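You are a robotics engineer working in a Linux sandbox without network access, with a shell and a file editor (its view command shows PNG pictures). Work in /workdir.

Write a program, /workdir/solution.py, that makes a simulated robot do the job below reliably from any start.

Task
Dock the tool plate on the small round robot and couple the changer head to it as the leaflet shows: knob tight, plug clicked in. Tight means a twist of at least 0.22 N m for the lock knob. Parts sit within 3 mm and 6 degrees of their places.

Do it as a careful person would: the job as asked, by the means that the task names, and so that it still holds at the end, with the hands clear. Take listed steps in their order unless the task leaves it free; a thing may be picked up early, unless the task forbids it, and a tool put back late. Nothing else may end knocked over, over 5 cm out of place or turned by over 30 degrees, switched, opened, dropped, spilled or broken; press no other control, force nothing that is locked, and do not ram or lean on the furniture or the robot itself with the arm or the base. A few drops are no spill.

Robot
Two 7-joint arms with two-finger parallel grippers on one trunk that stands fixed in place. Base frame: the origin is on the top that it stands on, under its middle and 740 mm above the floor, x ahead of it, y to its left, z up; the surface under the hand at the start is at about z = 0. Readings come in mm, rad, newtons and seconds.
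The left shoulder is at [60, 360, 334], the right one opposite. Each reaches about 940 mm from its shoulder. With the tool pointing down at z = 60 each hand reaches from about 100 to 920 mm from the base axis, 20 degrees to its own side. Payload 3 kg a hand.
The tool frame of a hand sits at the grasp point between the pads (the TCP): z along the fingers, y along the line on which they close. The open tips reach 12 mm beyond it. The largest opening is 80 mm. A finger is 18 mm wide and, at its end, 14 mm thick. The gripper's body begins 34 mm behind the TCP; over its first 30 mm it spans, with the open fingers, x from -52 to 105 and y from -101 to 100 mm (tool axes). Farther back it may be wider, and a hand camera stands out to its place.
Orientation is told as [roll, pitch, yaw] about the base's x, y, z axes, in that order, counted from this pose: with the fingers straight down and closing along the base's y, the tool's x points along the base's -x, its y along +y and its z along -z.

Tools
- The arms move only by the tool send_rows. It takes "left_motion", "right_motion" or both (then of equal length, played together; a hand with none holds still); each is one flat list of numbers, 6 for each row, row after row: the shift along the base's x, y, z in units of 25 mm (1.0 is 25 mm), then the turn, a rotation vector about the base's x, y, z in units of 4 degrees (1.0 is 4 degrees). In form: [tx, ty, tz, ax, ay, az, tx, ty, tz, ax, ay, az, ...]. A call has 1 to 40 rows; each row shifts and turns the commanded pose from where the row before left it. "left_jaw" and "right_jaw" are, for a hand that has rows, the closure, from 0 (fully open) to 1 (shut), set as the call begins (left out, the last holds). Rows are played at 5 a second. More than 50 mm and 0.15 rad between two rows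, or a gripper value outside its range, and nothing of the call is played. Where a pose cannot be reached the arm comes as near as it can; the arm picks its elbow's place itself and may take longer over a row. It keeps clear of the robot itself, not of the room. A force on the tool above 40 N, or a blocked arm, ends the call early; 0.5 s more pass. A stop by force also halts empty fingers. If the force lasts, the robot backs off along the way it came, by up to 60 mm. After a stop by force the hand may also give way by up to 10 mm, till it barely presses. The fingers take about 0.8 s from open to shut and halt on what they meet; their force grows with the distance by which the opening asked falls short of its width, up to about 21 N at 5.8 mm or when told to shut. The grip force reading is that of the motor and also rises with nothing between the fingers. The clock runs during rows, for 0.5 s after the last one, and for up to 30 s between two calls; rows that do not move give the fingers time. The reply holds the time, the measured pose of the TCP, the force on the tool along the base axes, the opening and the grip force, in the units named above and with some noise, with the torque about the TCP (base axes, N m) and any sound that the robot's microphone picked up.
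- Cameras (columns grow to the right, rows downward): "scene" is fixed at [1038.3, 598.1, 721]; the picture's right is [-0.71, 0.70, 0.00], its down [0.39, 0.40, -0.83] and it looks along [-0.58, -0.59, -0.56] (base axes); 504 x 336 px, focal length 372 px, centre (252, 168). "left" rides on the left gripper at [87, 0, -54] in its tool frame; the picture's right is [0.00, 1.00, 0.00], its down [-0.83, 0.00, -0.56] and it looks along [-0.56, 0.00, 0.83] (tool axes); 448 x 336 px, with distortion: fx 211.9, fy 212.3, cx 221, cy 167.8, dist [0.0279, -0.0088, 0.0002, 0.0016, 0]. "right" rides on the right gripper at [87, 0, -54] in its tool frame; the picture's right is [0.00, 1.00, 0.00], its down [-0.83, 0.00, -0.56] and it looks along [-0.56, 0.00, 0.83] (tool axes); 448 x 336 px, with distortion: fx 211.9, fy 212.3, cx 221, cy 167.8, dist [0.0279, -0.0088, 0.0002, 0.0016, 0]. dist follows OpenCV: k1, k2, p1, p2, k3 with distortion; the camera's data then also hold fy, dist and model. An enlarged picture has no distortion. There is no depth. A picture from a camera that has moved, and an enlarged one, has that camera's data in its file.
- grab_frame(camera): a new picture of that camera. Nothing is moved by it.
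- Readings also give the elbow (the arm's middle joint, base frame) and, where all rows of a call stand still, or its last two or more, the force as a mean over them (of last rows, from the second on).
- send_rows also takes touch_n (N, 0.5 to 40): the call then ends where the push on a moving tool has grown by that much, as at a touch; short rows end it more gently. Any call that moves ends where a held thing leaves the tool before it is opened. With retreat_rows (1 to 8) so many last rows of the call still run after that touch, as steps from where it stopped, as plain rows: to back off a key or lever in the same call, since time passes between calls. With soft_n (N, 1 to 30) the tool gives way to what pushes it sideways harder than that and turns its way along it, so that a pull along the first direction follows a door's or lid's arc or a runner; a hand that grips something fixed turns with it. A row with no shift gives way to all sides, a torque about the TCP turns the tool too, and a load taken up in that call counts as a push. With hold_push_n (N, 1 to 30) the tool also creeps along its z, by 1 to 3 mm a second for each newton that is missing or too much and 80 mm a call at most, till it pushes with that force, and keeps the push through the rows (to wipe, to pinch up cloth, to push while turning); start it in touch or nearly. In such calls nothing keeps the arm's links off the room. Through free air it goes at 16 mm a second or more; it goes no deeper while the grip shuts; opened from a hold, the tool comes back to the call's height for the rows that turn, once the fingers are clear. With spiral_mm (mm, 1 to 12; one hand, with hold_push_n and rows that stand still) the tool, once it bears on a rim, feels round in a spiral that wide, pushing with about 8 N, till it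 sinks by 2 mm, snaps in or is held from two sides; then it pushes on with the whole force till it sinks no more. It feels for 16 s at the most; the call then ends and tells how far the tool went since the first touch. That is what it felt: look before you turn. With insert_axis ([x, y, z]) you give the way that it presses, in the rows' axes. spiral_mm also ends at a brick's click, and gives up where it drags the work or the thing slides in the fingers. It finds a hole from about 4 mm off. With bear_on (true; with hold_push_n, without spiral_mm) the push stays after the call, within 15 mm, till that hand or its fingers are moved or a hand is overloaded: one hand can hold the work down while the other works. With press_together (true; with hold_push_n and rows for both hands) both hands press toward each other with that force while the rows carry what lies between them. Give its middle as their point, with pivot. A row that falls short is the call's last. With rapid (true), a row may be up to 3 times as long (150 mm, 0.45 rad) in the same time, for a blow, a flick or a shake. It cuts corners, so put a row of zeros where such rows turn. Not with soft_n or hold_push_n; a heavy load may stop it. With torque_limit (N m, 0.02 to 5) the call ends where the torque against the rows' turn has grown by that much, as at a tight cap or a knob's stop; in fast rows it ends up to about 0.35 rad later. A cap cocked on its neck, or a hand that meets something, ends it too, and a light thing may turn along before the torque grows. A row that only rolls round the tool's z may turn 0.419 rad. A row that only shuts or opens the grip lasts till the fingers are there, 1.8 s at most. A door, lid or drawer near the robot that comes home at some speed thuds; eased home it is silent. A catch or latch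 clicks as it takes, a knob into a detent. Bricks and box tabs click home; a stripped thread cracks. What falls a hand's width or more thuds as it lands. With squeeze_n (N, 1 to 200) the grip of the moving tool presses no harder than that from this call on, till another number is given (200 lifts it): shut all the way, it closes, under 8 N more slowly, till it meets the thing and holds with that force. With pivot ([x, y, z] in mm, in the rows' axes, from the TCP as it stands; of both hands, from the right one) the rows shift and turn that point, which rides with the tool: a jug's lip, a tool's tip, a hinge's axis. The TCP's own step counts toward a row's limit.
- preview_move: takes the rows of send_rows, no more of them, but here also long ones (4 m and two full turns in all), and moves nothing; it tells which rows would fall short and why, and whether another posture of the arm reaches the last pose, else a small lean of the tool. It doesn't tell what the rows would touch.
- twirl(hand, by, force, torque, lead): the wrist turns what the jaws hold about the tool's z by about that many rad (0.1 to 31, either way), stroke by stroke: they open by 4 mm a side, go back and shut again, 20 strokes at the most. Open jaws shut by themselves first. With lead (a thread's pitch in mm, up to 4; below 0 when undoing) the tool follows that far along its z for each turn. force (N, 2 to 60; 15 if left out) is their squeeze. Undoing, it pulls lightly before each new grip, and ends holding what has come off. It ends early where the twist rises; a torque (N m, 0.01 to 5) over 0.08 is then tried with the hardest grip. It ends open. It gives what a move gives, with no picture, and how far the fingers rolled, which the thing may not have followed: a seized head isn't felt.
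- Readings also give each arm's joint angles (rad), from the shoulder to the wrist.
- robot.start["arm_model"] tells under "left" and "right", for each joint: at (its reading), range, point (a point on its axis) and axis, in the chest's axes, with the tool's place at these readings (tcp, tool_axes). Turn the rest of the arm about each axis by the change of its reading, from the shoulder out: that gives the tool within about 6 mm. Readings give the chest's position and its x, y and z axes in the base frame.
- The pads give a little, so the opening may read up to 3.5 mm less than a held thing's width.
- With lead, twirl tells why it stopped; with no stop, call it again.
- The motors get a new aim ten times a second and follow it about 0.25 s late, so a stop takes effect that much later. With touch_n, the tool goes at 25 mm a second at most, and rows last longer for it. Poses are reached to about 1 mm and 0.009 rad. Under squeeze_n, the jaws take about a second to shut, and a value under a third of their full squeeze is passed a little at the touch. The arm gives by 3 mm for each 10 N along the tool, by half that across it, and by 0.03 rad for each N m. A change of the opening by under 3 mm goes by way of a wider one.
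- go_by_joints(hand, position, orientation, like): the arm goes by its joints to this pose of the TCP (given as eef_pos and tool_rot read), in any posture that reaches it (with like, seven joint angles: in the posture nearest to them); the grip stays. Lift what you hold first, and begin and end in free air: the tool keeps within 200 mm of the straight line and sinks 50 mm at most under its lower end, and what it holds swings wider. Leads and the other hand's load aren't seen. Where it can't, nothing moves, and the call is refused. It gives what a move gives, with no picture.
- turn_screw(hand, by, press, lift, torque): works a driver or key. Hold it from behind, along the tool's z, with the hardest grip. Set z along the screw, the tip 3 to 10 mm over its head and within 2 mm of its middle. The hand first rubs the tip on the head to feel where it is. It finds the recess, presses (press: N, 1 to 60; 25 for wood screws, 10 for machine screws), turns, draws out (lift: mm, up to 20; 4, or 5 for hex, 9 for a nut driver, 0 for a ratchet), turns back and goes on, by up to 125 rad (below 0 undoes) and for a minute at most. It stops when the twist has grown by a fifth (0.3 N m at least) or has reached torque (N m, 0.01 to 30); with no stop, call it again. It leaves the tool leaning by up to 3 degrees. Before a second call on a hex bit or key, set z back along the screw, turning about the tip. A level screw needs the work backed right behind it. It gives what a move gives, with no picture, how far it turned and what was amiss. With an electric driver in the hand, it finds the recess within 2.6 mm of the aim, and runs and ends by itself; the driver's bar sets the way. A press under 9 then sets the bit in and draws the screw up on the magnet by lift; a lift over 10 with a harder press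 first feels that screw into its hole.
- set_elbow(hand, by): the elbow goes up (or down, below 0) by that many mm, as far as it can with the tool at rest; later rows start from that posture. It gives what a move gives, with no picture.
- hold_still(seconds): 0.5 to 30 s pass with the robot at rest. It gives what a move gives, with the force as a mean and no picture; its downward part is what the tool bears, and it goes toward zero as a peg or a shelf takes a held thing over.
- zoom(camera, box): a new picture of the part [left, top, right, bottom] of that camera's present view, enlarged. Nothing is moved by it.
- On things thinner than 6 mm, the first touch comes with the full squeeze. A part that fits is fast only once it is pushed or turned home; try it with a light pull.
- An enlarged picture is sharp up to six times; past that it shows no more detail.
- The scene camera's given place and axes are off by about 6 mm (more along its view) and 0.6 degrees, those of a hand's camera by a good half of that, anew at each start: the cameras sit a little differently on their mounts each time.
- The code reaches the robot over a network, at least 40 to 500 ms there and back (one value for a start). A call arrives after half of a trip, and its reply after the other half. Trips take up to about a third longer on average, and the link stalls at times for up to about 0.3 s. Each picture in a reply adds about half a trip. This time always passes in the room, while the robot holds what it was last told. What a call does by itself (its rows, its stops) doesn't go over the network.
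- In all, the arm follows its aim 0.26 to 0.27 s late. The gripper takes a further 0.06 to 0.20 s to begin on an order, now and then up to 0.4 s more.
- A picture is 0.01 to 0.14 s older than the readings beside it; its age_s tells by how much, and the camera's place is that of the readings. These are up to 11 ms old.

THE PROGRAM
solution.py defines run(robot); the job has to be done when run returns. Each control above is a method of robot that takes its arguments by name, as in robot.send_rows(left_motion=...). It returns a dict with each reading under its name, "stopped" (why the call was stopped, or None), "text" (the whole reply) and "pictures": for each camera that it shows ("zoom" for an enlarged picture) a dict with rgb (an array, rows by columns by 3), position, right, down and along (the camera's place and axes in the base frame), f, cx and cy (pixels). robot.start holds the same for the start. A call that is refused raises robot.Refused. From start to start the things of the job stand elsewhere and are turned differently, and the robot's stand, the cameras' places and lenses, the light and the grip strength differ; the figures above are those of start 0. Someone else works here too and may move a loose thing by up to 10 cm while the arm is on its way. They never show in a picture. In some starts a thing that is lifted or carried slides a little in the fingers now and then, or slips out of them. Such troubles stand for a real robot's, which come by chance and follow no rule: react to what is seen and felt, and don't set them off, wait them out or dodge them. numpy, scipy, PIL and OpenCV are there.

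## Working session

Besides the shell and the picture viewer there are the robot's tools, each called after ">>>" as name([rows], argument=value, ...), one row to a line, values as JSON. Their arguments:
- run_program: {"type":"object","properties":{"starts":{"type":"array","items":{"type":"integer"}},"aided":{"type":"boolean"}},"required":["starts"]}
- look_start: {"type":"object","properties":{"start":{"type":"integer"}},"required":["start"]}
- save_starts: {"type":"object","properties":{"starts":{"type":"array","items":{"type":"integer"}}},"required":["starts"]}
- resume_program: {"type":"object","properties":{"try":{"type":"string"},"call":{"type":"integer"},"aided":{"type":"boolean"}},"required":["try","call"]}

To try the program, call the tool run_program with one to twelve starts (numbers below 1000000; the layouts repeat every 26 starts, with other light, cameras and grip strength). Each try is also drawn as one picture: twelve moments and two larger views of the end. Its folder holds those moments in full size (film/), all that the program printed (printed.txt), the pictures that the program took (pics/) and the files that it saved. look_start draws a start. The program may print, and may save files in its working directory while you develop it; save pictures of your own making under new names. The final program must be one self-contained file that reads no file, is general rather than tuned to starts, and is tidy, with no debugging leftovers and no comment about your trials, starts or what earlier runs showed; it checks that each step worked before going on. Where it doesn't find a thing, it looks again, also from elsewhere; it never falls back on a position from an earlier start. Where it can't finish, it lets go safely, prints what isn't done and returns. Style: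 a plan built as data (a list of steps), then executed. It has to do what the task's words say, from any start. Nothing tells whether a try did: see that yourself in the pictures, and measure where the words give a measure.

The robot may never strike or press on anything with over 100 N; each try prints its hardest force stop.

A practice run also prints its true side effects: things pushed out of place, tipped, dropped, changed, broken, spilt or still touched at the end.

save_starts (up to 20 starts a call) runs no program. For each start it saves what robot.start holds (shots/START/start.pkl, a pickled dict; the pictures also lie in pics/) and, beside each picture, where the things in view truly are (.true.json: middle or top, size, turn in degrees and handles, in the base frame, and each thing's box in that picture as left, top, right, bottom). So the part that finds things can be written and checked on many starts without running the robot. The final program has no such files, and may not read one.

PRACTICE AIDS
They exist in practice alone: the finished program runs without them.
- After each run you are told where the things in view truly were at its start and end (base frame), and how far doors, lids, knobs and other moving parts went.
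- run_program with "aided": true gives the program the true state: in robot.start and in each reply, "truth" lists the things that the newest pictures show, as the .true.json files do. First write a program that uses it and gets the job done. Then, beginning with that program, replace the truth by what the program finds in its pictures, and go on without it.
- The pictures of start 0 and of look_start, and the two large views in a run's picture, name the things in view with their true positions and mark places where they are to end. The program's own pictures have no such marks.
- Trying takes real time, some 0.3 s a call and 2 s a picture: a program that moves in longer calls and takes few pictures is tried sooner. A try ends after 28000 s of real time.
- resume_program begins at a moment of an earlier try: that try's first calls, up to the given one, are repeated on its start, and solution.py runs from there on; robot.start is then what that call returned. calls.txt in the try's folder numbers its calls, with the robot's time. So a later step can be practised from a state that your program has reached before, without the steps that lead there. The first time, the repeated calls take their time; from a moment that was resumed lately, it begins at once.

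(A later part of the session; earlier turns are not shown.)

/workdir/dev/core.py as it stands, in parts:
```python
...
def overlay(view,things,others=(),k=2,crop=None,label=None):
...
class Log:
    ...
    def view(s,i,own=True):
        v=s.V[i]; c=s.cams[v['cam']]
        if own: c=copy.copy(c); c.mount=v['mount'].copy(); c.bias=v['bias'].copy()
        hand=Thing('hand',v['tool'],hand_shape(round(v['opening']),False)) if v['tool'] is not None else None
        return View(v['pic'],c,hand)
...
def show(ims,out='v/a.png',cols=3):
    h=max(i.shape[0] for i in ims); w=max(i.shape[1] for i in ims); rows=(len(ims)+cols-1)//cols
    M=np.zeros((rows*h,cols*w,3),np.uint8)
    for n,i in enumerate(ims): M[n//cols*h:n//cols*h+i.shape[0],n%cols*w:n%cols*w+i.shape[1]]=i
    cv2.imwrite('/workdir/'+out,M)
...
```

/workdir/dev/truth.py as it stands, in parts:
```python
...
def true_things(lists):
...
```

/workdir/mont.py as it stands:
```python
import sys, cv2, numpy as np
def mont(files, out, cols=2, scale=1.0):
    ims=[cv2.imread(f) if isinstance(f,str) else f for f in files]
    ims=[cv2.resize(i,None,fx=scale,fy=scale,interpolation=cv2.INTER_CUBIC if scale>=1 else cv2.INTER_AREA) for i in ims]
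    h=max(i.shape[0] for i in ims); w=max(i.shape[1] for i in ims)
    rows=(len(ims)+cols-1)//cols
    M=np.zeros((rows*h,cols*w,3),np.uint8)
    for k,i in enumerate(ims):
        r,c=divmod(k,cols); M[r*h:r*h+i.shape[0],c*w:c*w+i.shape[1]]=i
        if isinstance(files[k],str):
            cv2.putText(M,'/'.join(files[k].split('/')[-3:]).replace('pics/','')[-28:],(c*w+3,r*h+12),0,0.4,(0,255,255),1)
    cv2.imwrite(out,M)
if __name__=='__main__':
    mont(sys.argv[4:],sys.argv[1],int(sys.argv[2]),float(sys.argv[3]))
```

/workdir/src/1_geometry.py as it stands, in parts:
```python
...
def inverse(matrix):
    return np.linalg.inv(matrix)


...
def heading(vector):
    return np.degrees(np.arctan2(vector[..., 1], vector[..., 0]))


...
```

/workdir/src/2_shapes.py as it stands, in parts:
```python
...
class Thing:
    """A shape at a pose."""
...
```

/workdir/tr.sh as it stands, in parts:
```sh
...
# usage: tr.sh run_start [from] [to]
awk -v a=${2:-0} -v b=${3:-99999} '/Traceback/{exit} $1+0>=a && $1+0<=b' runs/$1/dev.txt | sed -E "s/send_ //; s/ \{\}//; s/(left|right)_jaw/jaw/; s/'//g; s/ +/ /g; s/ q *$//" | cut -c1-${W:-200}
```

```bash
cd /workdir && p(){ awk -v a="pic $2 " -v b="pic $3 " 'index($0,a){f=1} f{print} index($0,b){if(f)exit}' runs/$1/dev.txt | sed -E "s/send_ //; s/ \{\}//; s/(left|right)_jaw/jaw/; s/'//g; s/ +/ /g; s/ q *$//" | grep -v -E "confirm|find|fetch|line_up|set_in" | cut -c1-210; echo; }; p 013_start6 36 37; p 014_start33 26 27; p 014_start36 62 63; p 014_start40 55 56; for r in 013_start6 014_start33 014_start36 014_start40; do grep "=> note_leaflet" runs/$r/dev.txt | tail -1; done
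```

```text
 251.3 pic 36 left
 251.3 approach 55
 251.3 park left 
 251.3 l 8 [512.5, 195.7, 330.9] [-0.3, 0.0, -110.0] F [0.3, -0.7, -0.3] w 23.8
 260.2 r 27 {jaw: 0.6} [503.0, -251.0, 83.2] [0.3, 0.4, 104.8] F [0.4, 0.2, 0.6] w 32.4 q [0.7, 0.3, -0.4, 2.5, 0.3, 0.4, -1.8] 
 266.6 => approach right c31 [502.0, -252.0, 27.0, 105.0, 0.0] w12 dTrue cpu 1.6
 266.6 pick pin 2 right c31 [502.0, -252.0, 27.0, 105.0, 0.0] w12 dTrue
 266.6 look_again pin 2
 266.6 pic 37 right

 144.8 pic 26 left
 144.8 => look_again orange post@[405.9, 67.3, -0.0] y0.0 t0.0 s0.72 cpu 0.1
 144.8 l 1 [406.3, 66.2, 28.9] [-0.1, -14.9, -90.1] F [-1.4, -0.7, 0.2] w 40.3
 145.8 l 1 [406.3, 67.9, 30.7] [-0.2, -15.0, -90.0] F [-0.6, -0.1, -0.4] w 40.3
 146.5 l 1 [406.4, 68.1, 30.7] [0.4, -15.0, -90.1] F [-0.7, 0.1, -0.1] w 40.3
 147.3 l 1 [405.2, 66.6, 29.3] [-0.2, -15.0, -89.9] F [0.7, -0.6, 0.0] w 40.3
 148.1 l 1 [406.0, 67.1, 29.5] [-0.1, -14.9, -89.9] F [0.5, 1.5, -0.4] w 40.3
 148.9 l 3 {jaw: 1.0} [405.9, 67.1, 29.5] [-0.2, -14.9, -89.9] F [-0.2, 0.4, 0.1] w 19.4
 150.5 l 3 [405.7, 67.6, 85.0] [0.0, -15.0, -89.9] F [0.0, 0.0, -0.4] w 19.4
 151.7 approach 34
 151.7 l 10 [367.3, -113.6, 151.9] [0.2, -14.8, -120.2] F [-0.3, -0.8, 0.3] w 19.4
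 154.9 => approach left c13 [367.0, -112.0, 117.0, -120.0, -15.0] wNone dTrue cpu 0.4
 154.9 l 2 {touch_n: 5} [366.9, -113.5, 139.9] [0.2, -14.8, -120.1] F [1.6, 0.2, -0.7] w 19.4
 156.0 look_in_hand
 156.0 pic 27 left

 367.4 pic 62 right
 367.4 => inspect pin@[536.3, -285.4, 32.0] y118.8 t90.0 s0.55 cpu 3.7
 367.4 approach 55
 367.4 => approach NONE of 0 cpu 0.0
 367.4 push_clear pin 1
 367.4 approach 55 0.1
 367.4 r 17 {jaw: 1.0} [541.3, -220.3, 98.5] [0.0, 14.0, -93.7] F [0.0, -0.5, -0.1] w 0.1 q [0.1, 0.3, 0.1, 2.4, 0.5, 0.4, 1.4] 
 390.0 => approach right c72 [541.0, -220.0, 43.0, -94.0, 14.0] wNone dTrue cpu 0.3
 390.0 r 12 {touch_n: 6} [541.9, -219.4, 42.9] [0.0, 14.0, -93.7] F [0.1, 0.5, -0.3] w 0.1 q [0.1, 0.4, 0.2, 2.4, 0.6, 0.3, 1.4] 
 393.0 r 18 {touch_n: 15} [536.3, -289.9, 43.0] [0.0, 14.0, -93.7] F [0.7, -0.6, -0.6] w 0.1 q [-0.0, 0.4, 0.2, 2.4, 0.6, 0.3, 1.2] 
 397.1 r 1 [537.0, -286.1, 43.0] [0.0, 13.9, -93.7] F [0.3, -0.7, 0.4] w 0.1
 397.9 r 3 [536.3, -285.2, 97.7] [0.0, 13.9, -93.7] F [-0.3, -0.8, 0.9] w 0.1
 399.1 inspect pin 1 pin@[533.1, -337.8, 32.0] y118.8 t90.0 s0.55
 399.1 r 5 {jaw: 0.0} [544.6, -334.7, 165.7] [0.0, 0.0, -59.7] F [-0.5, -1.0, -0.7] w 79.4
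 401.1 pic 63 right

 225.4 pic 55 left
 225.4 => look_again orange post@[591.3, 139.3, -0.0] y0.0 t0.0 s0.77 cpu 0.1
 225.4 l 1 [592.4, 140.8, 75.8] [0.0, 0.2, -89.9] F [-0.1, -0.4, 0.3] w 40.0
 226.7 l 1 [592.3, 139.9, 74.6] [0.1, -0.3, -90.0] F [0.5, -0.4, -0.7] w 40.0
 227.6 l 10 {touch_n: 6} [591.9, 139.8, 27.7] [0.4, 0.1, -89.9] F [-1.2, 0.1, 0.9] w 40.0
 230.2 look_again orange post
 230.2 pic 56 left

 102.1   => note_leaflet leaflet@[770.6, -359.4, 0.0] y170.8 t0.0 s0.42 cpu 0.1
  71.5   => note_leaflet leaflet@[478.6, 222.8, 0.0] y-51.8 t0.0 s0.67 cpu 0.1
  67.8   => note_leaflet leaflet@[850.4, -351.6, 0.0] y174.2 t0.0 s0.39 cpu 0.1
  70.7   => note_leaflet leaflet@[791.8, -216.5, 0.0] y91.1 t0.0 s0.34 cpu 0.1
```

```bash
cd /workdir && cat > dev/a26.py <<'E'
exec(open('/workdir/dev/core.py').read())
import os
for run in sorted(os.listdir('runs')):
  if run[:3] in sys.argv[1:]:
    L=Log(run); tr=true_things([V['truth'] for V in L.V[:12]][::-1]).get('leaflet'); S=[s for s in L.L['snaps'] if s['name']=='set_in'][0]
    if 'leaflet' not in S['things']: print(run,'none'); continue
    d=inverse(tr.pose)@S['things']['leaflet'][1]; print(run[:3]+'/'+run[9:],d[:2,3].round(),round(heading(d[:2,0]),1),end=' | ')
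L=Log('014_start40'); th=Thing('leaflet',[s for s in L.L['snaps'] if s['name']=='set_in'][0]['things']['leaflet'][1]); tr=true_things([V['truth'] for V in L.V[:12]])['leaflet']
show([overlay(L.view(i,False),[th],k=1,label=str(i)) for i in range(9)],cols=3)
E
python3 dev/a26.py 013 014
```

```text
013/1 [-0.  2.] -0.0 | 013/10 [-9.  1.] -0.2 | 013/11 [5. 2.] -0.9 | 013/13 [-7.  0.] 0.3 | 013/14 [-1. -1.] 0.7 | 013/15 [ 3. -2.] 0.1 | 013/16 [1. 2.] 0.7 | 013/2 [6. 0.] -0.1 | 013/4 [-7.  0.] 0.5 | 013/6 [-8. -1.] -0.2 | 013/7 [3. 1.] -0.2 | 013/9 [9. 5.] -1.4 | 014/26 [-0.  4.] -0.3 | 014/29 [-2.  3.] 0.3 | 014/30 [ 0. -0.] 0.6 | 014/31 [2. 1.] -0.2 | 014/33 [3. 1.] 0.2 | 014/34 [-3.  0.] 0.2 | 014/36 [-8.  3.] 0.2 | 014/38 [-4.  1.] -0.1 | 014/40 [372.  67.] -175.9 | 014/43 [ 1. -0.] 0.0 | 014/44 [-4.  1.] 0.1 | 014/45 [6. 1.] -0.7 | 
```

View /workdir/v/a.png

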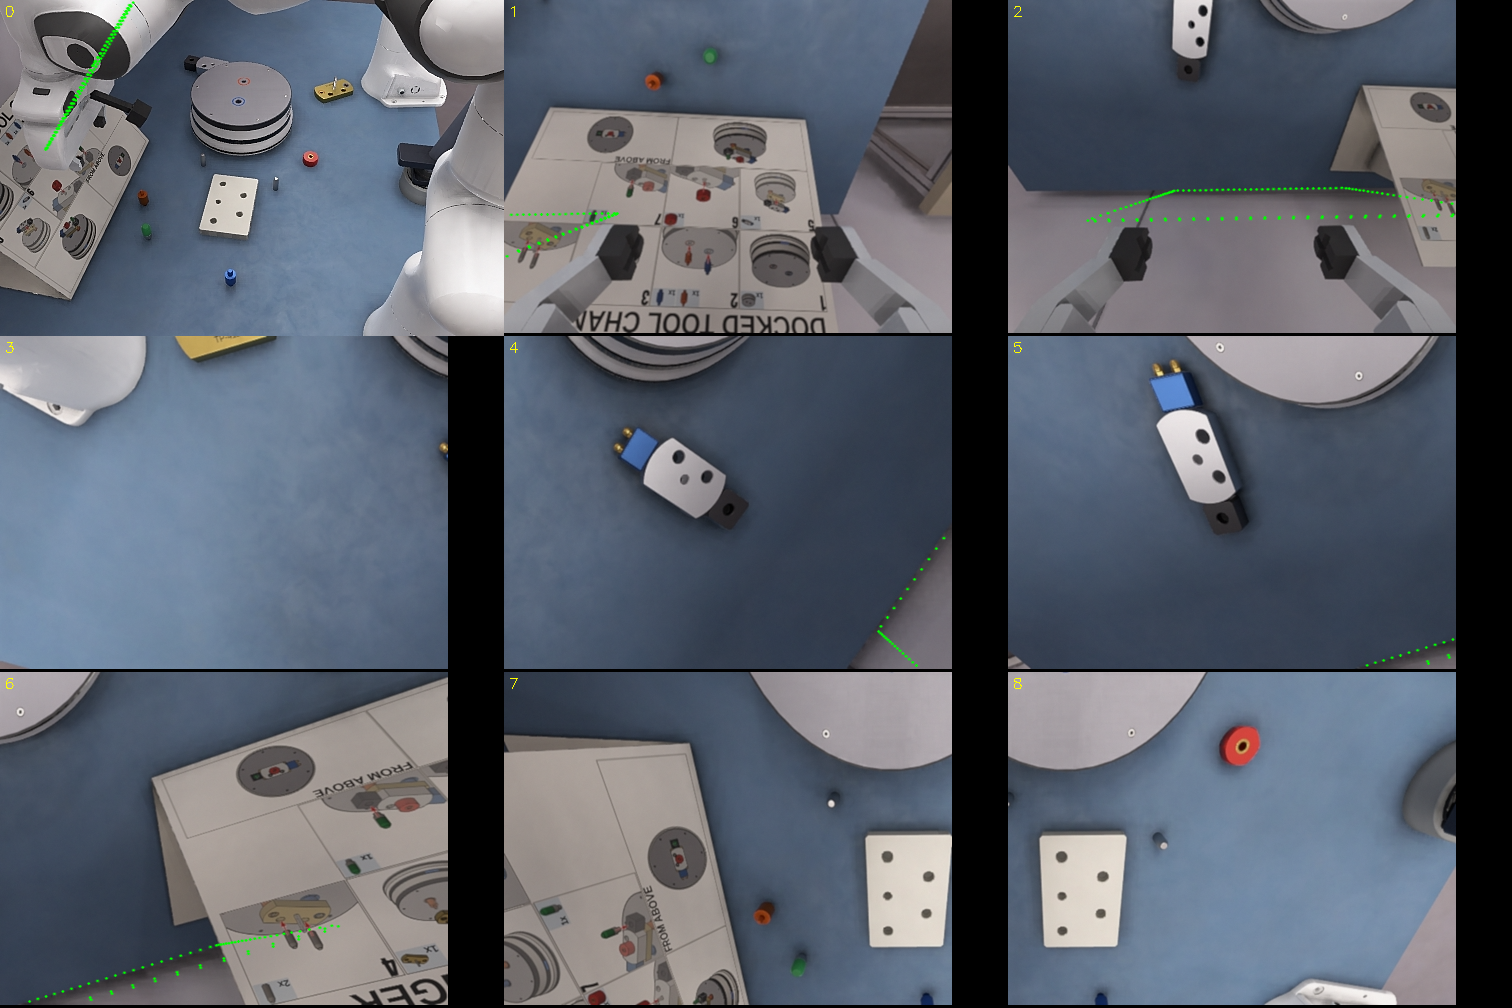

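```bash
cd /workdir && wc -l src/*.py && cat build.sh && ls dev | head -50 && ls | head -60
```

```text
  117 src/1_geometry.py
  214 src/2_shapes.py
  464 src/3_vision.py
  215 src/4_arm.py
  350 src/5_plan.py
  567 src/6_job.py
 1927 total
#!/bin/bash
cd /workdir; cat src/*.py > main.py
if [ "$1" = final ]; then cp main.py solution.py; else cat main.py dev/wrap.py $1 > solution.py; fi
python3 -c "exec(open('main.py').read())" && wc -l main.py
a1.py
a10.py
a11.py
a12.py
a13.py
a14.py
a15.py
a16.py
a17.py
a18.py
a19.py
a2.py
a20.py
a21.py
a22.py
a23.py
a24.py
a25.py
a26.py
a3.py
a4.py
a5.py
a6.py
a7.py
a8.py
a9.py
c1.py
core.py
e1.py
e2.py
e3.py
e4.py
e5.py
e6.py
ed.py
fit0.py
h1.py
k1.py
k2.py
k3.py
k4.py
lib0.py
lib1.py
m1.py
m2.py
m3.py
m4.py
m5.py
p1.py
par3.pkl
build.sh
dev
main.py
mont.py
pics
runs
shots
solution.py
src
src_012
src_013
start0
tr.sh
v
```

```bash
cd /workdir && cat src/1_geometry.py src/2_shapes.py
```

```text
"""Dock the tool plate on the round robot and couple the changer head to it.

Lengths are in mm and angles in degrees, in the robot's base frame, unless a name says otherwise.
A pose is a 4 x 4 matrix. A hand's state is (x, y, z, yaw, pitch): its fingers always close level.
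"""
import copy
import itertools
from dataclasses import dataclass, field
from functools import lru_cache

import cv2
import numpy as np
from numpy.lib.stride_tricks import sliding_window_view
from scipy.ndimage import gaussian_filter1d
from scipy.optimize import least_squares
from scipy.sparse.csgraph import dijkstra
from scipy.spatial import ConvexHull, KDTree
from scipy.spatial.transform import Rotation


class Trouble(Exception):
    """Something did not work out; the step may be tried again."""
    weight = 1


class DeadEnd(Trouble):
    """Every way was tried, so that trying again is less likely to help."""
    weight = 4


def ask(robot, control, **arguments):
    try:
        return getattr(robot, control)(**arguments)
    except robot.Refused as refusal:
        raise Trouble(f"{control} was refused: {refusal}") from refusal


# ------------------------------------------------------------------------------------ geometry

UP = np.array([0.0, 0.0, 1.0])
TOOL_DOWN = np.diag([-1.0, 1.0, -1.0, 1.0])


def pose(place=(0, 0, 0), yaw=0.0, pitch=0.0, roll=0.0):
    matrix = np.eye(4)
    matrix[:3, :3] = Rotation.from_euler("xyz", [roll, pitch, yaw], degrees=True).as_matrix()
    matrix[:3, 3] = place
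    return matrix


def tool_poses(states):
    """The tool's poses for an array of hand states."""
    states = np.reshape(states, (-1, 5))
    matrices = np.tile(np.eye(4), (len(states), 1, 1))
    matrices[:, :3, :3] = Rotation.from_euler("yz", states[:, [4, 3]], degrees=True).as_matrix()
    matrices[:, :3, 3] = states[:, :3]
    return matrices @ TOOL_DOWN


def state_of(tool):
    """The hand state nearest to a pose of the tool."""
    turn = (tool @ TOOL_DOWN)[:3, :3]
    angles = np.degrees([np.arctan2(-turn[0, 1], turn[1, 1]), np.arctan2(-turn[2, 0], turn[2, 2])])
    return np.r_[tool[:3, 3], angles]


def nudge(offsets):
    """A small motion, given as a shift and a rotation vector."""
    matrix = np.eye(4)
    matrix[:3, :3] = cv2.Rodrigues(np.radians(offsets[3:]))[0]
    matrix[:3, 3] = offsets[:3]
    return matrix


def inverse(matrix):
    return np.linalg.inv(matrix)


def moved(matrix, points):
    return np.asarray(points, float) @ matrix[:3, :3].T + matrix[:3, 3]


def length(vectors):
    return np.linalg.norm(vectors, axis=-1)


def unit(vectors):
    return vectors / np.maximum(length(vectors), 1e-9)[..., None]


def heading(vector):
    return np.degrees(np.arctan2(vector[..., 1], vector[..., 0]))


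def direction(yaw):
    return np.array([np.cos(np.radians(yaw)), np.sin(np.radians(yaw)), 0.0])


def wrapped(angle):
    return (angle + 180) % 360 - 180


def angle_between(first, second):
    return float(np.degrees(np.arccos(np.clip(first @ second, -1, 1))))


def hull_of(*groups):
    """The corners of the least convex area that holds some groups of flat points."""
    points = np.vstack(groups).astype(np.float32)
    return cv2.convexHull(points)[:, 0] if len(points) else points


def thinned(points, step):
    """Indices of about one point for each cube of the given size."""
    return np.unique(np.floor(points / step + 0.37).astype(int), axis=0, return_index=True)[1]


# -------------------------------------------------------------------------------------- shapes

CAMERA_IN_TOOL = np.array([[0, -0.827, -0.562, 87], [1, 0, 0, 0], [0, -0.562, 0.827, -54], [0, 0, 0, 1]])


class Solid:
    """A convex piece of one colour."""

    def __init__(self, colour, *corners):
        self.colour = colour
        self.hull = ConvexHull(np.vstack(corners))
        self.corners = self.hull.points[self.hull.vertices]
        self.planes = np.unique(self.hull.equations.round(4) + 0.0, axis=0)

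    def edges(self, step):
        """Rows of: a point on an edge, the edge's direction, the normals of its two faces."""
        hull, rows = self.hull, []
        for face, others in enumerate(hull.neighbors):
            for other in others[others > face]:
                first, second = hull.equations[[face, other], :3]
                if first @ second < 0.99999:
                    a, b = hull.points[np.intersect1d(hull.simplices[face], hull.simplices[other])]
                    count = max(1, round(length(b - a) / step))
                    rows += [np.r_[a + (b - a) * (i + 0.5) / count, unit(b - a), first, second]
                             for i in range(count)]
        return np.array(rows)

    def faces(self, step):
        """Rows of: a point on the surface, the normal there."""
        rows = []
        for (a, b, c), plane in zip(self.hull.points[self.hull.simplices], self.hull.equations):
            count = int(2 * max(length(b - a), length(c - a)) / step) + 1
            u, v = (np.mgrid[:count, :count].reshape(2, -1, 1) + 1 / 3) / count
            points = (a + u * (b - a) + v * (c - a))[(u + v)[:, 0] < 1]
            rows.append(np.c_[points, np.tile(plane[:3], (len(points), 1))])
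        rows = np.vstack(rows)
        return rows[thinned(rows[:, :3], step)]

    def distance(self, points):
        """How far points lie outside: exact over a face, too small beside an edge."""
        return (points @ self.planes[:, :3].T + self.planes[:, 3]).max(-1)

    def hides(self, points, eye):
        height = points @ self.planes[:, :3].T + self.planes[:, 3] + 0.3
        climb = (eye - points) @ self.planes[:, :3].T
        crossing = -height / np.where(np.abs(climb) < 1e-9, 1e-9, climb)
        enter = np.where(climb < 0, crossing, 0).max(1)
        return enter < np.where(climb >= 0, crossing, 1).min(1)


@dataclass
class Mark:
    """A ring on a top face or, with no inner radius, a rim such as the mouth of a hole."""
    centre: tuple
    outer: float
    inner: float = 0.0
    colour: str = ""


class Shape:
    """A thing's solids and marks, with points on its edges and faces. Its foot is at z = 0.

    Solids given as bulk take up room, but are too rough to be matched with pictures.
    """

    def __init__(self, solids, marks=(), step=2.5, bulk=()):
        self.solids, self.marks = [*solids, *bulk], marks
        self.corners = np.vstack([solid.corners for solid in self.solids])
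        low, high = self.corners.min(0), self.corners.max(0)
        self.size, self.middle = high - low, (low + high) / 2
        self.radius = length(self.corners - self.middle).max()
        edges, faces, colours = [solid.edges(step) for solid in solids], [], []
        for solid in solids:
            rows = solid.faces(step)
            for mark in marks:
                rows = rows[length(rows[:, :3] - mark.centre) > mark.outer + 1]
            faces.append(rows)
            colours += [solid.colour] * len(rows)
        for mark in marks:
            out, up = circle(1, 0, 28), np.tile(UP, (28, 1))
            edges += [np.c_[mark.centre + radius * out, np.cross(up, out), up, up]
                      for radius in (mark.inner, mark.outer) if radius]
            if mark.colour:
                faces.append(np.c_[mark.centre + (mark.inner + mark.outer) / 2 * out, up])
                colours += [mark.colour] * 28
        self.edges, self.faces, self.colours = np.vstack(edges), np.vstack(faces), np.array(colours)
        skin = np.vstack([self.corners, self.edges[:, :3], self.faces[:, :3]]
                         + [solid.faces(step)[:, :3] for solid in bulk])
        self.skin = skin[thinned(skin, max(step, 4))]

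    def distance(self, points):
        return np.min([solid.distance(points) for solid in self.solids], axis=0)

    def hides(self, points, eye):
        hidden = length(np.cross(unit(points - eye), self.middle - eye)) < self.radius
        if hidden.any():
            hidden[hidden] = np.any([solid.hides(points[hidden], eye) for solid in self.solids], axis=0)
        return hidden


def circle(radius, z, count=32):
    return np.array([radius * direction(360 * i / count) + z * UP for i in range(count)])


def box(x, y, z):
    return np.array(list(itertools.product(x, y, z)), float)


def turned(colour, *profile, count=32):
    """A round solid from pairs of radius and height."""
    return Solid(colour, *[circle(radius, z, count) for radius, z in profile])


def oval(colour, radius, half_width, height):
    """A disc with two flat sides."""
    limit = np.degrees(np.arcsin(half_width / radius))
    rim = np.array([side * radius * direction(a) for a in np.linspace(-limit, limit, 13) for side in (1, -1)])
    return Solid(colour, rim, rim + height * UP)


def rest_post(colour, spigot, pin):
    return Shape([turned(colour, (spigot - 1.2, 0), (spigot, 1.5), (spigot, 12)),
                  turned(colour, (10, 12), (10, 36)),
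                  turned(colour, (pin, 36), (pin, 45), (pin - 1.5, 49))])


@lru_cache(None)
def hand_shape(opening, with_camera=True):
    """The gripper, in the tool's frame."""
    gap = opening / 2
    fingers = [Solid("", box((-9, 9), (side * gap, side * (gap + 14)), (-8, 12)),
                     box((-10.5, 10.5), (side * (gap + 13), side * (gap + 28)), (-34,))) for side in (1, -1)]
    palm = Solid("", box((-19, 19), (-101, 101), (-34,)), box((-32, 32), (-103, 103), (-85, -160)))
    sensor = Solid("", box((-52, -20), (-16, 16), (-78, -42)))
    camera = Solid("", moved(CAMERA_IN_TOOL, box((-13, 13), (-13, 13), (-25, 0))))
    stalk = Solid("", box((88,), (-6, 6), (-76, -62)), box((28,), (-6, 6), (-96, -80)))
    return Shape(fingers + [palm, sensor] + [camera, stalk] * with_camera, step=12)


ROUND_PARTS = ("blue post", "orange post", "pin", "knob", "plug")
FLAT_TOPS = {"round robot": 100, "holder": 18, "plate": 140, "head": 166}
PIN_HOLES = [(-20, 15), (20, 15)]
RINGS = [Mark((-38, 0, 100), 14.95, 12, "blue ink"), Mark((38, 0, 100), 14.95, 12, "orange ink")]
DRUM = [turned("grey", (118, 88), (118, 100), count=72), turned("", (126, 10), (126, 45), (118, 86), count=72)]
SHAPES = {
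    "drum": Shape(DRUM, step=10),
    "round robot": Shape([], [Mark((0, 0, 100), 118), *RINGS], step=10, bulk=DRUM),
    "blue post": rest_post("blue", 6, 5),
    "orange post": rest_post("orange", 5, 3.5),
    "plate": Shape(
        [oval("gold", 51.6, 26.8, 16), turned("", (3.8, 16), (3.8, 54), count=16)],
        [Mark((-38, 0, 16), 8.4, 6.7, "not gold"), Mark((38, 0, 16), 8.4, 6.7)]
        + [Mark((*hole, 16), 7.3) for hole in PIN_HOLES], step=3),
    "pin": Shape([turned("steel", (5, 0), (6, 1), (6, 30), (3.5, 36))], step=1.5),
    "head": Shape(
        [oval("grey", 45.8, 26.7, 26), Solid("blue", box((-75.5, -45), (-16.8, 16.8), (0, 21.5))),
         Solid("black", box((45.7, 81.8), (-17.8, 17.8), (0, 26)))],
        [Mark((0, 0, 26), 5.5), Mark((64, 0, 26), 7.3)] + [Mark((*hole, 26), 7.3) for hole in PIN_HOLES], step=3,
        bulk=[Solid("", box((-87, -75), (-13, 13), (6, 16)))]),
    "knob": Shape([turned("red", (17.2, 0), (16.7, 18))], [Mark((0, 0, 18), 6.4, 4.4)]),
    "plug": Shape([turned("", (5.5, 0), (6, 1), (6, 10)), turned("", (9, 10), (9, 20.1)),
                   turned("green", (8.9, 20.1), (8.9, 37.1), (5.8, 43.2))]),
    "holder": Shape([Solid("white", box((-75, 75), (-50, 50), (0, 18)))], step=8),
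    "leaflet": Shape([Solid("white", box((-210, 210), (-96, -94), (0,)), box((-210, 210), (94, 96), (265,)))],
                     step=14),
    "mast": Shape([turned("", (55, 0), (55, 50)), Solid("", box((-130, 70), (-35, 35), (50, 115))),
                   Solid("", circle(22, 115, 12), circle(22, 800, 12) - (165, 0, 0))], step=14),
    "arm base": Shape([turned("", (80, 0), (70, 400)),
                       Solid("", box((-155, 35), (-100, 100), (0, 20)), box((-155, 0), (-75, 75), (110,)))], step=20),
}


@dataclass
class Thing:
    """A shape at a pose."""
    name: str
    pose: np.ndarray
    shape: Shape = None
    score: float = 0.0

    def __post_init__(self):
        self.shape = self.shape or SHAPES[self.name]

    @property
    def middle(self):
        return moved(self.pose, self.shape.middle)

    @property
    def skin(self):
        return moved(self.pose, self.shape.skin)

    def at(self, new_pose):
        return Thing(self.name, new_pose, self.shape, self.score)

    def distance(self, points):
        return self.shape.distance(moved(inverse(self.pose), points))

    def hides(self, points, eye):
        back = inverse(self.pose)
        return self.shape.hides(moved(back, points), moved(back, eye))


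def by_score(thing):
    return thing.score


def best_first(things):
    return sorted(things, key=by_score, reverse=True)


def upright(thing):
    return thing.pose[2, 2] > 0.95
```

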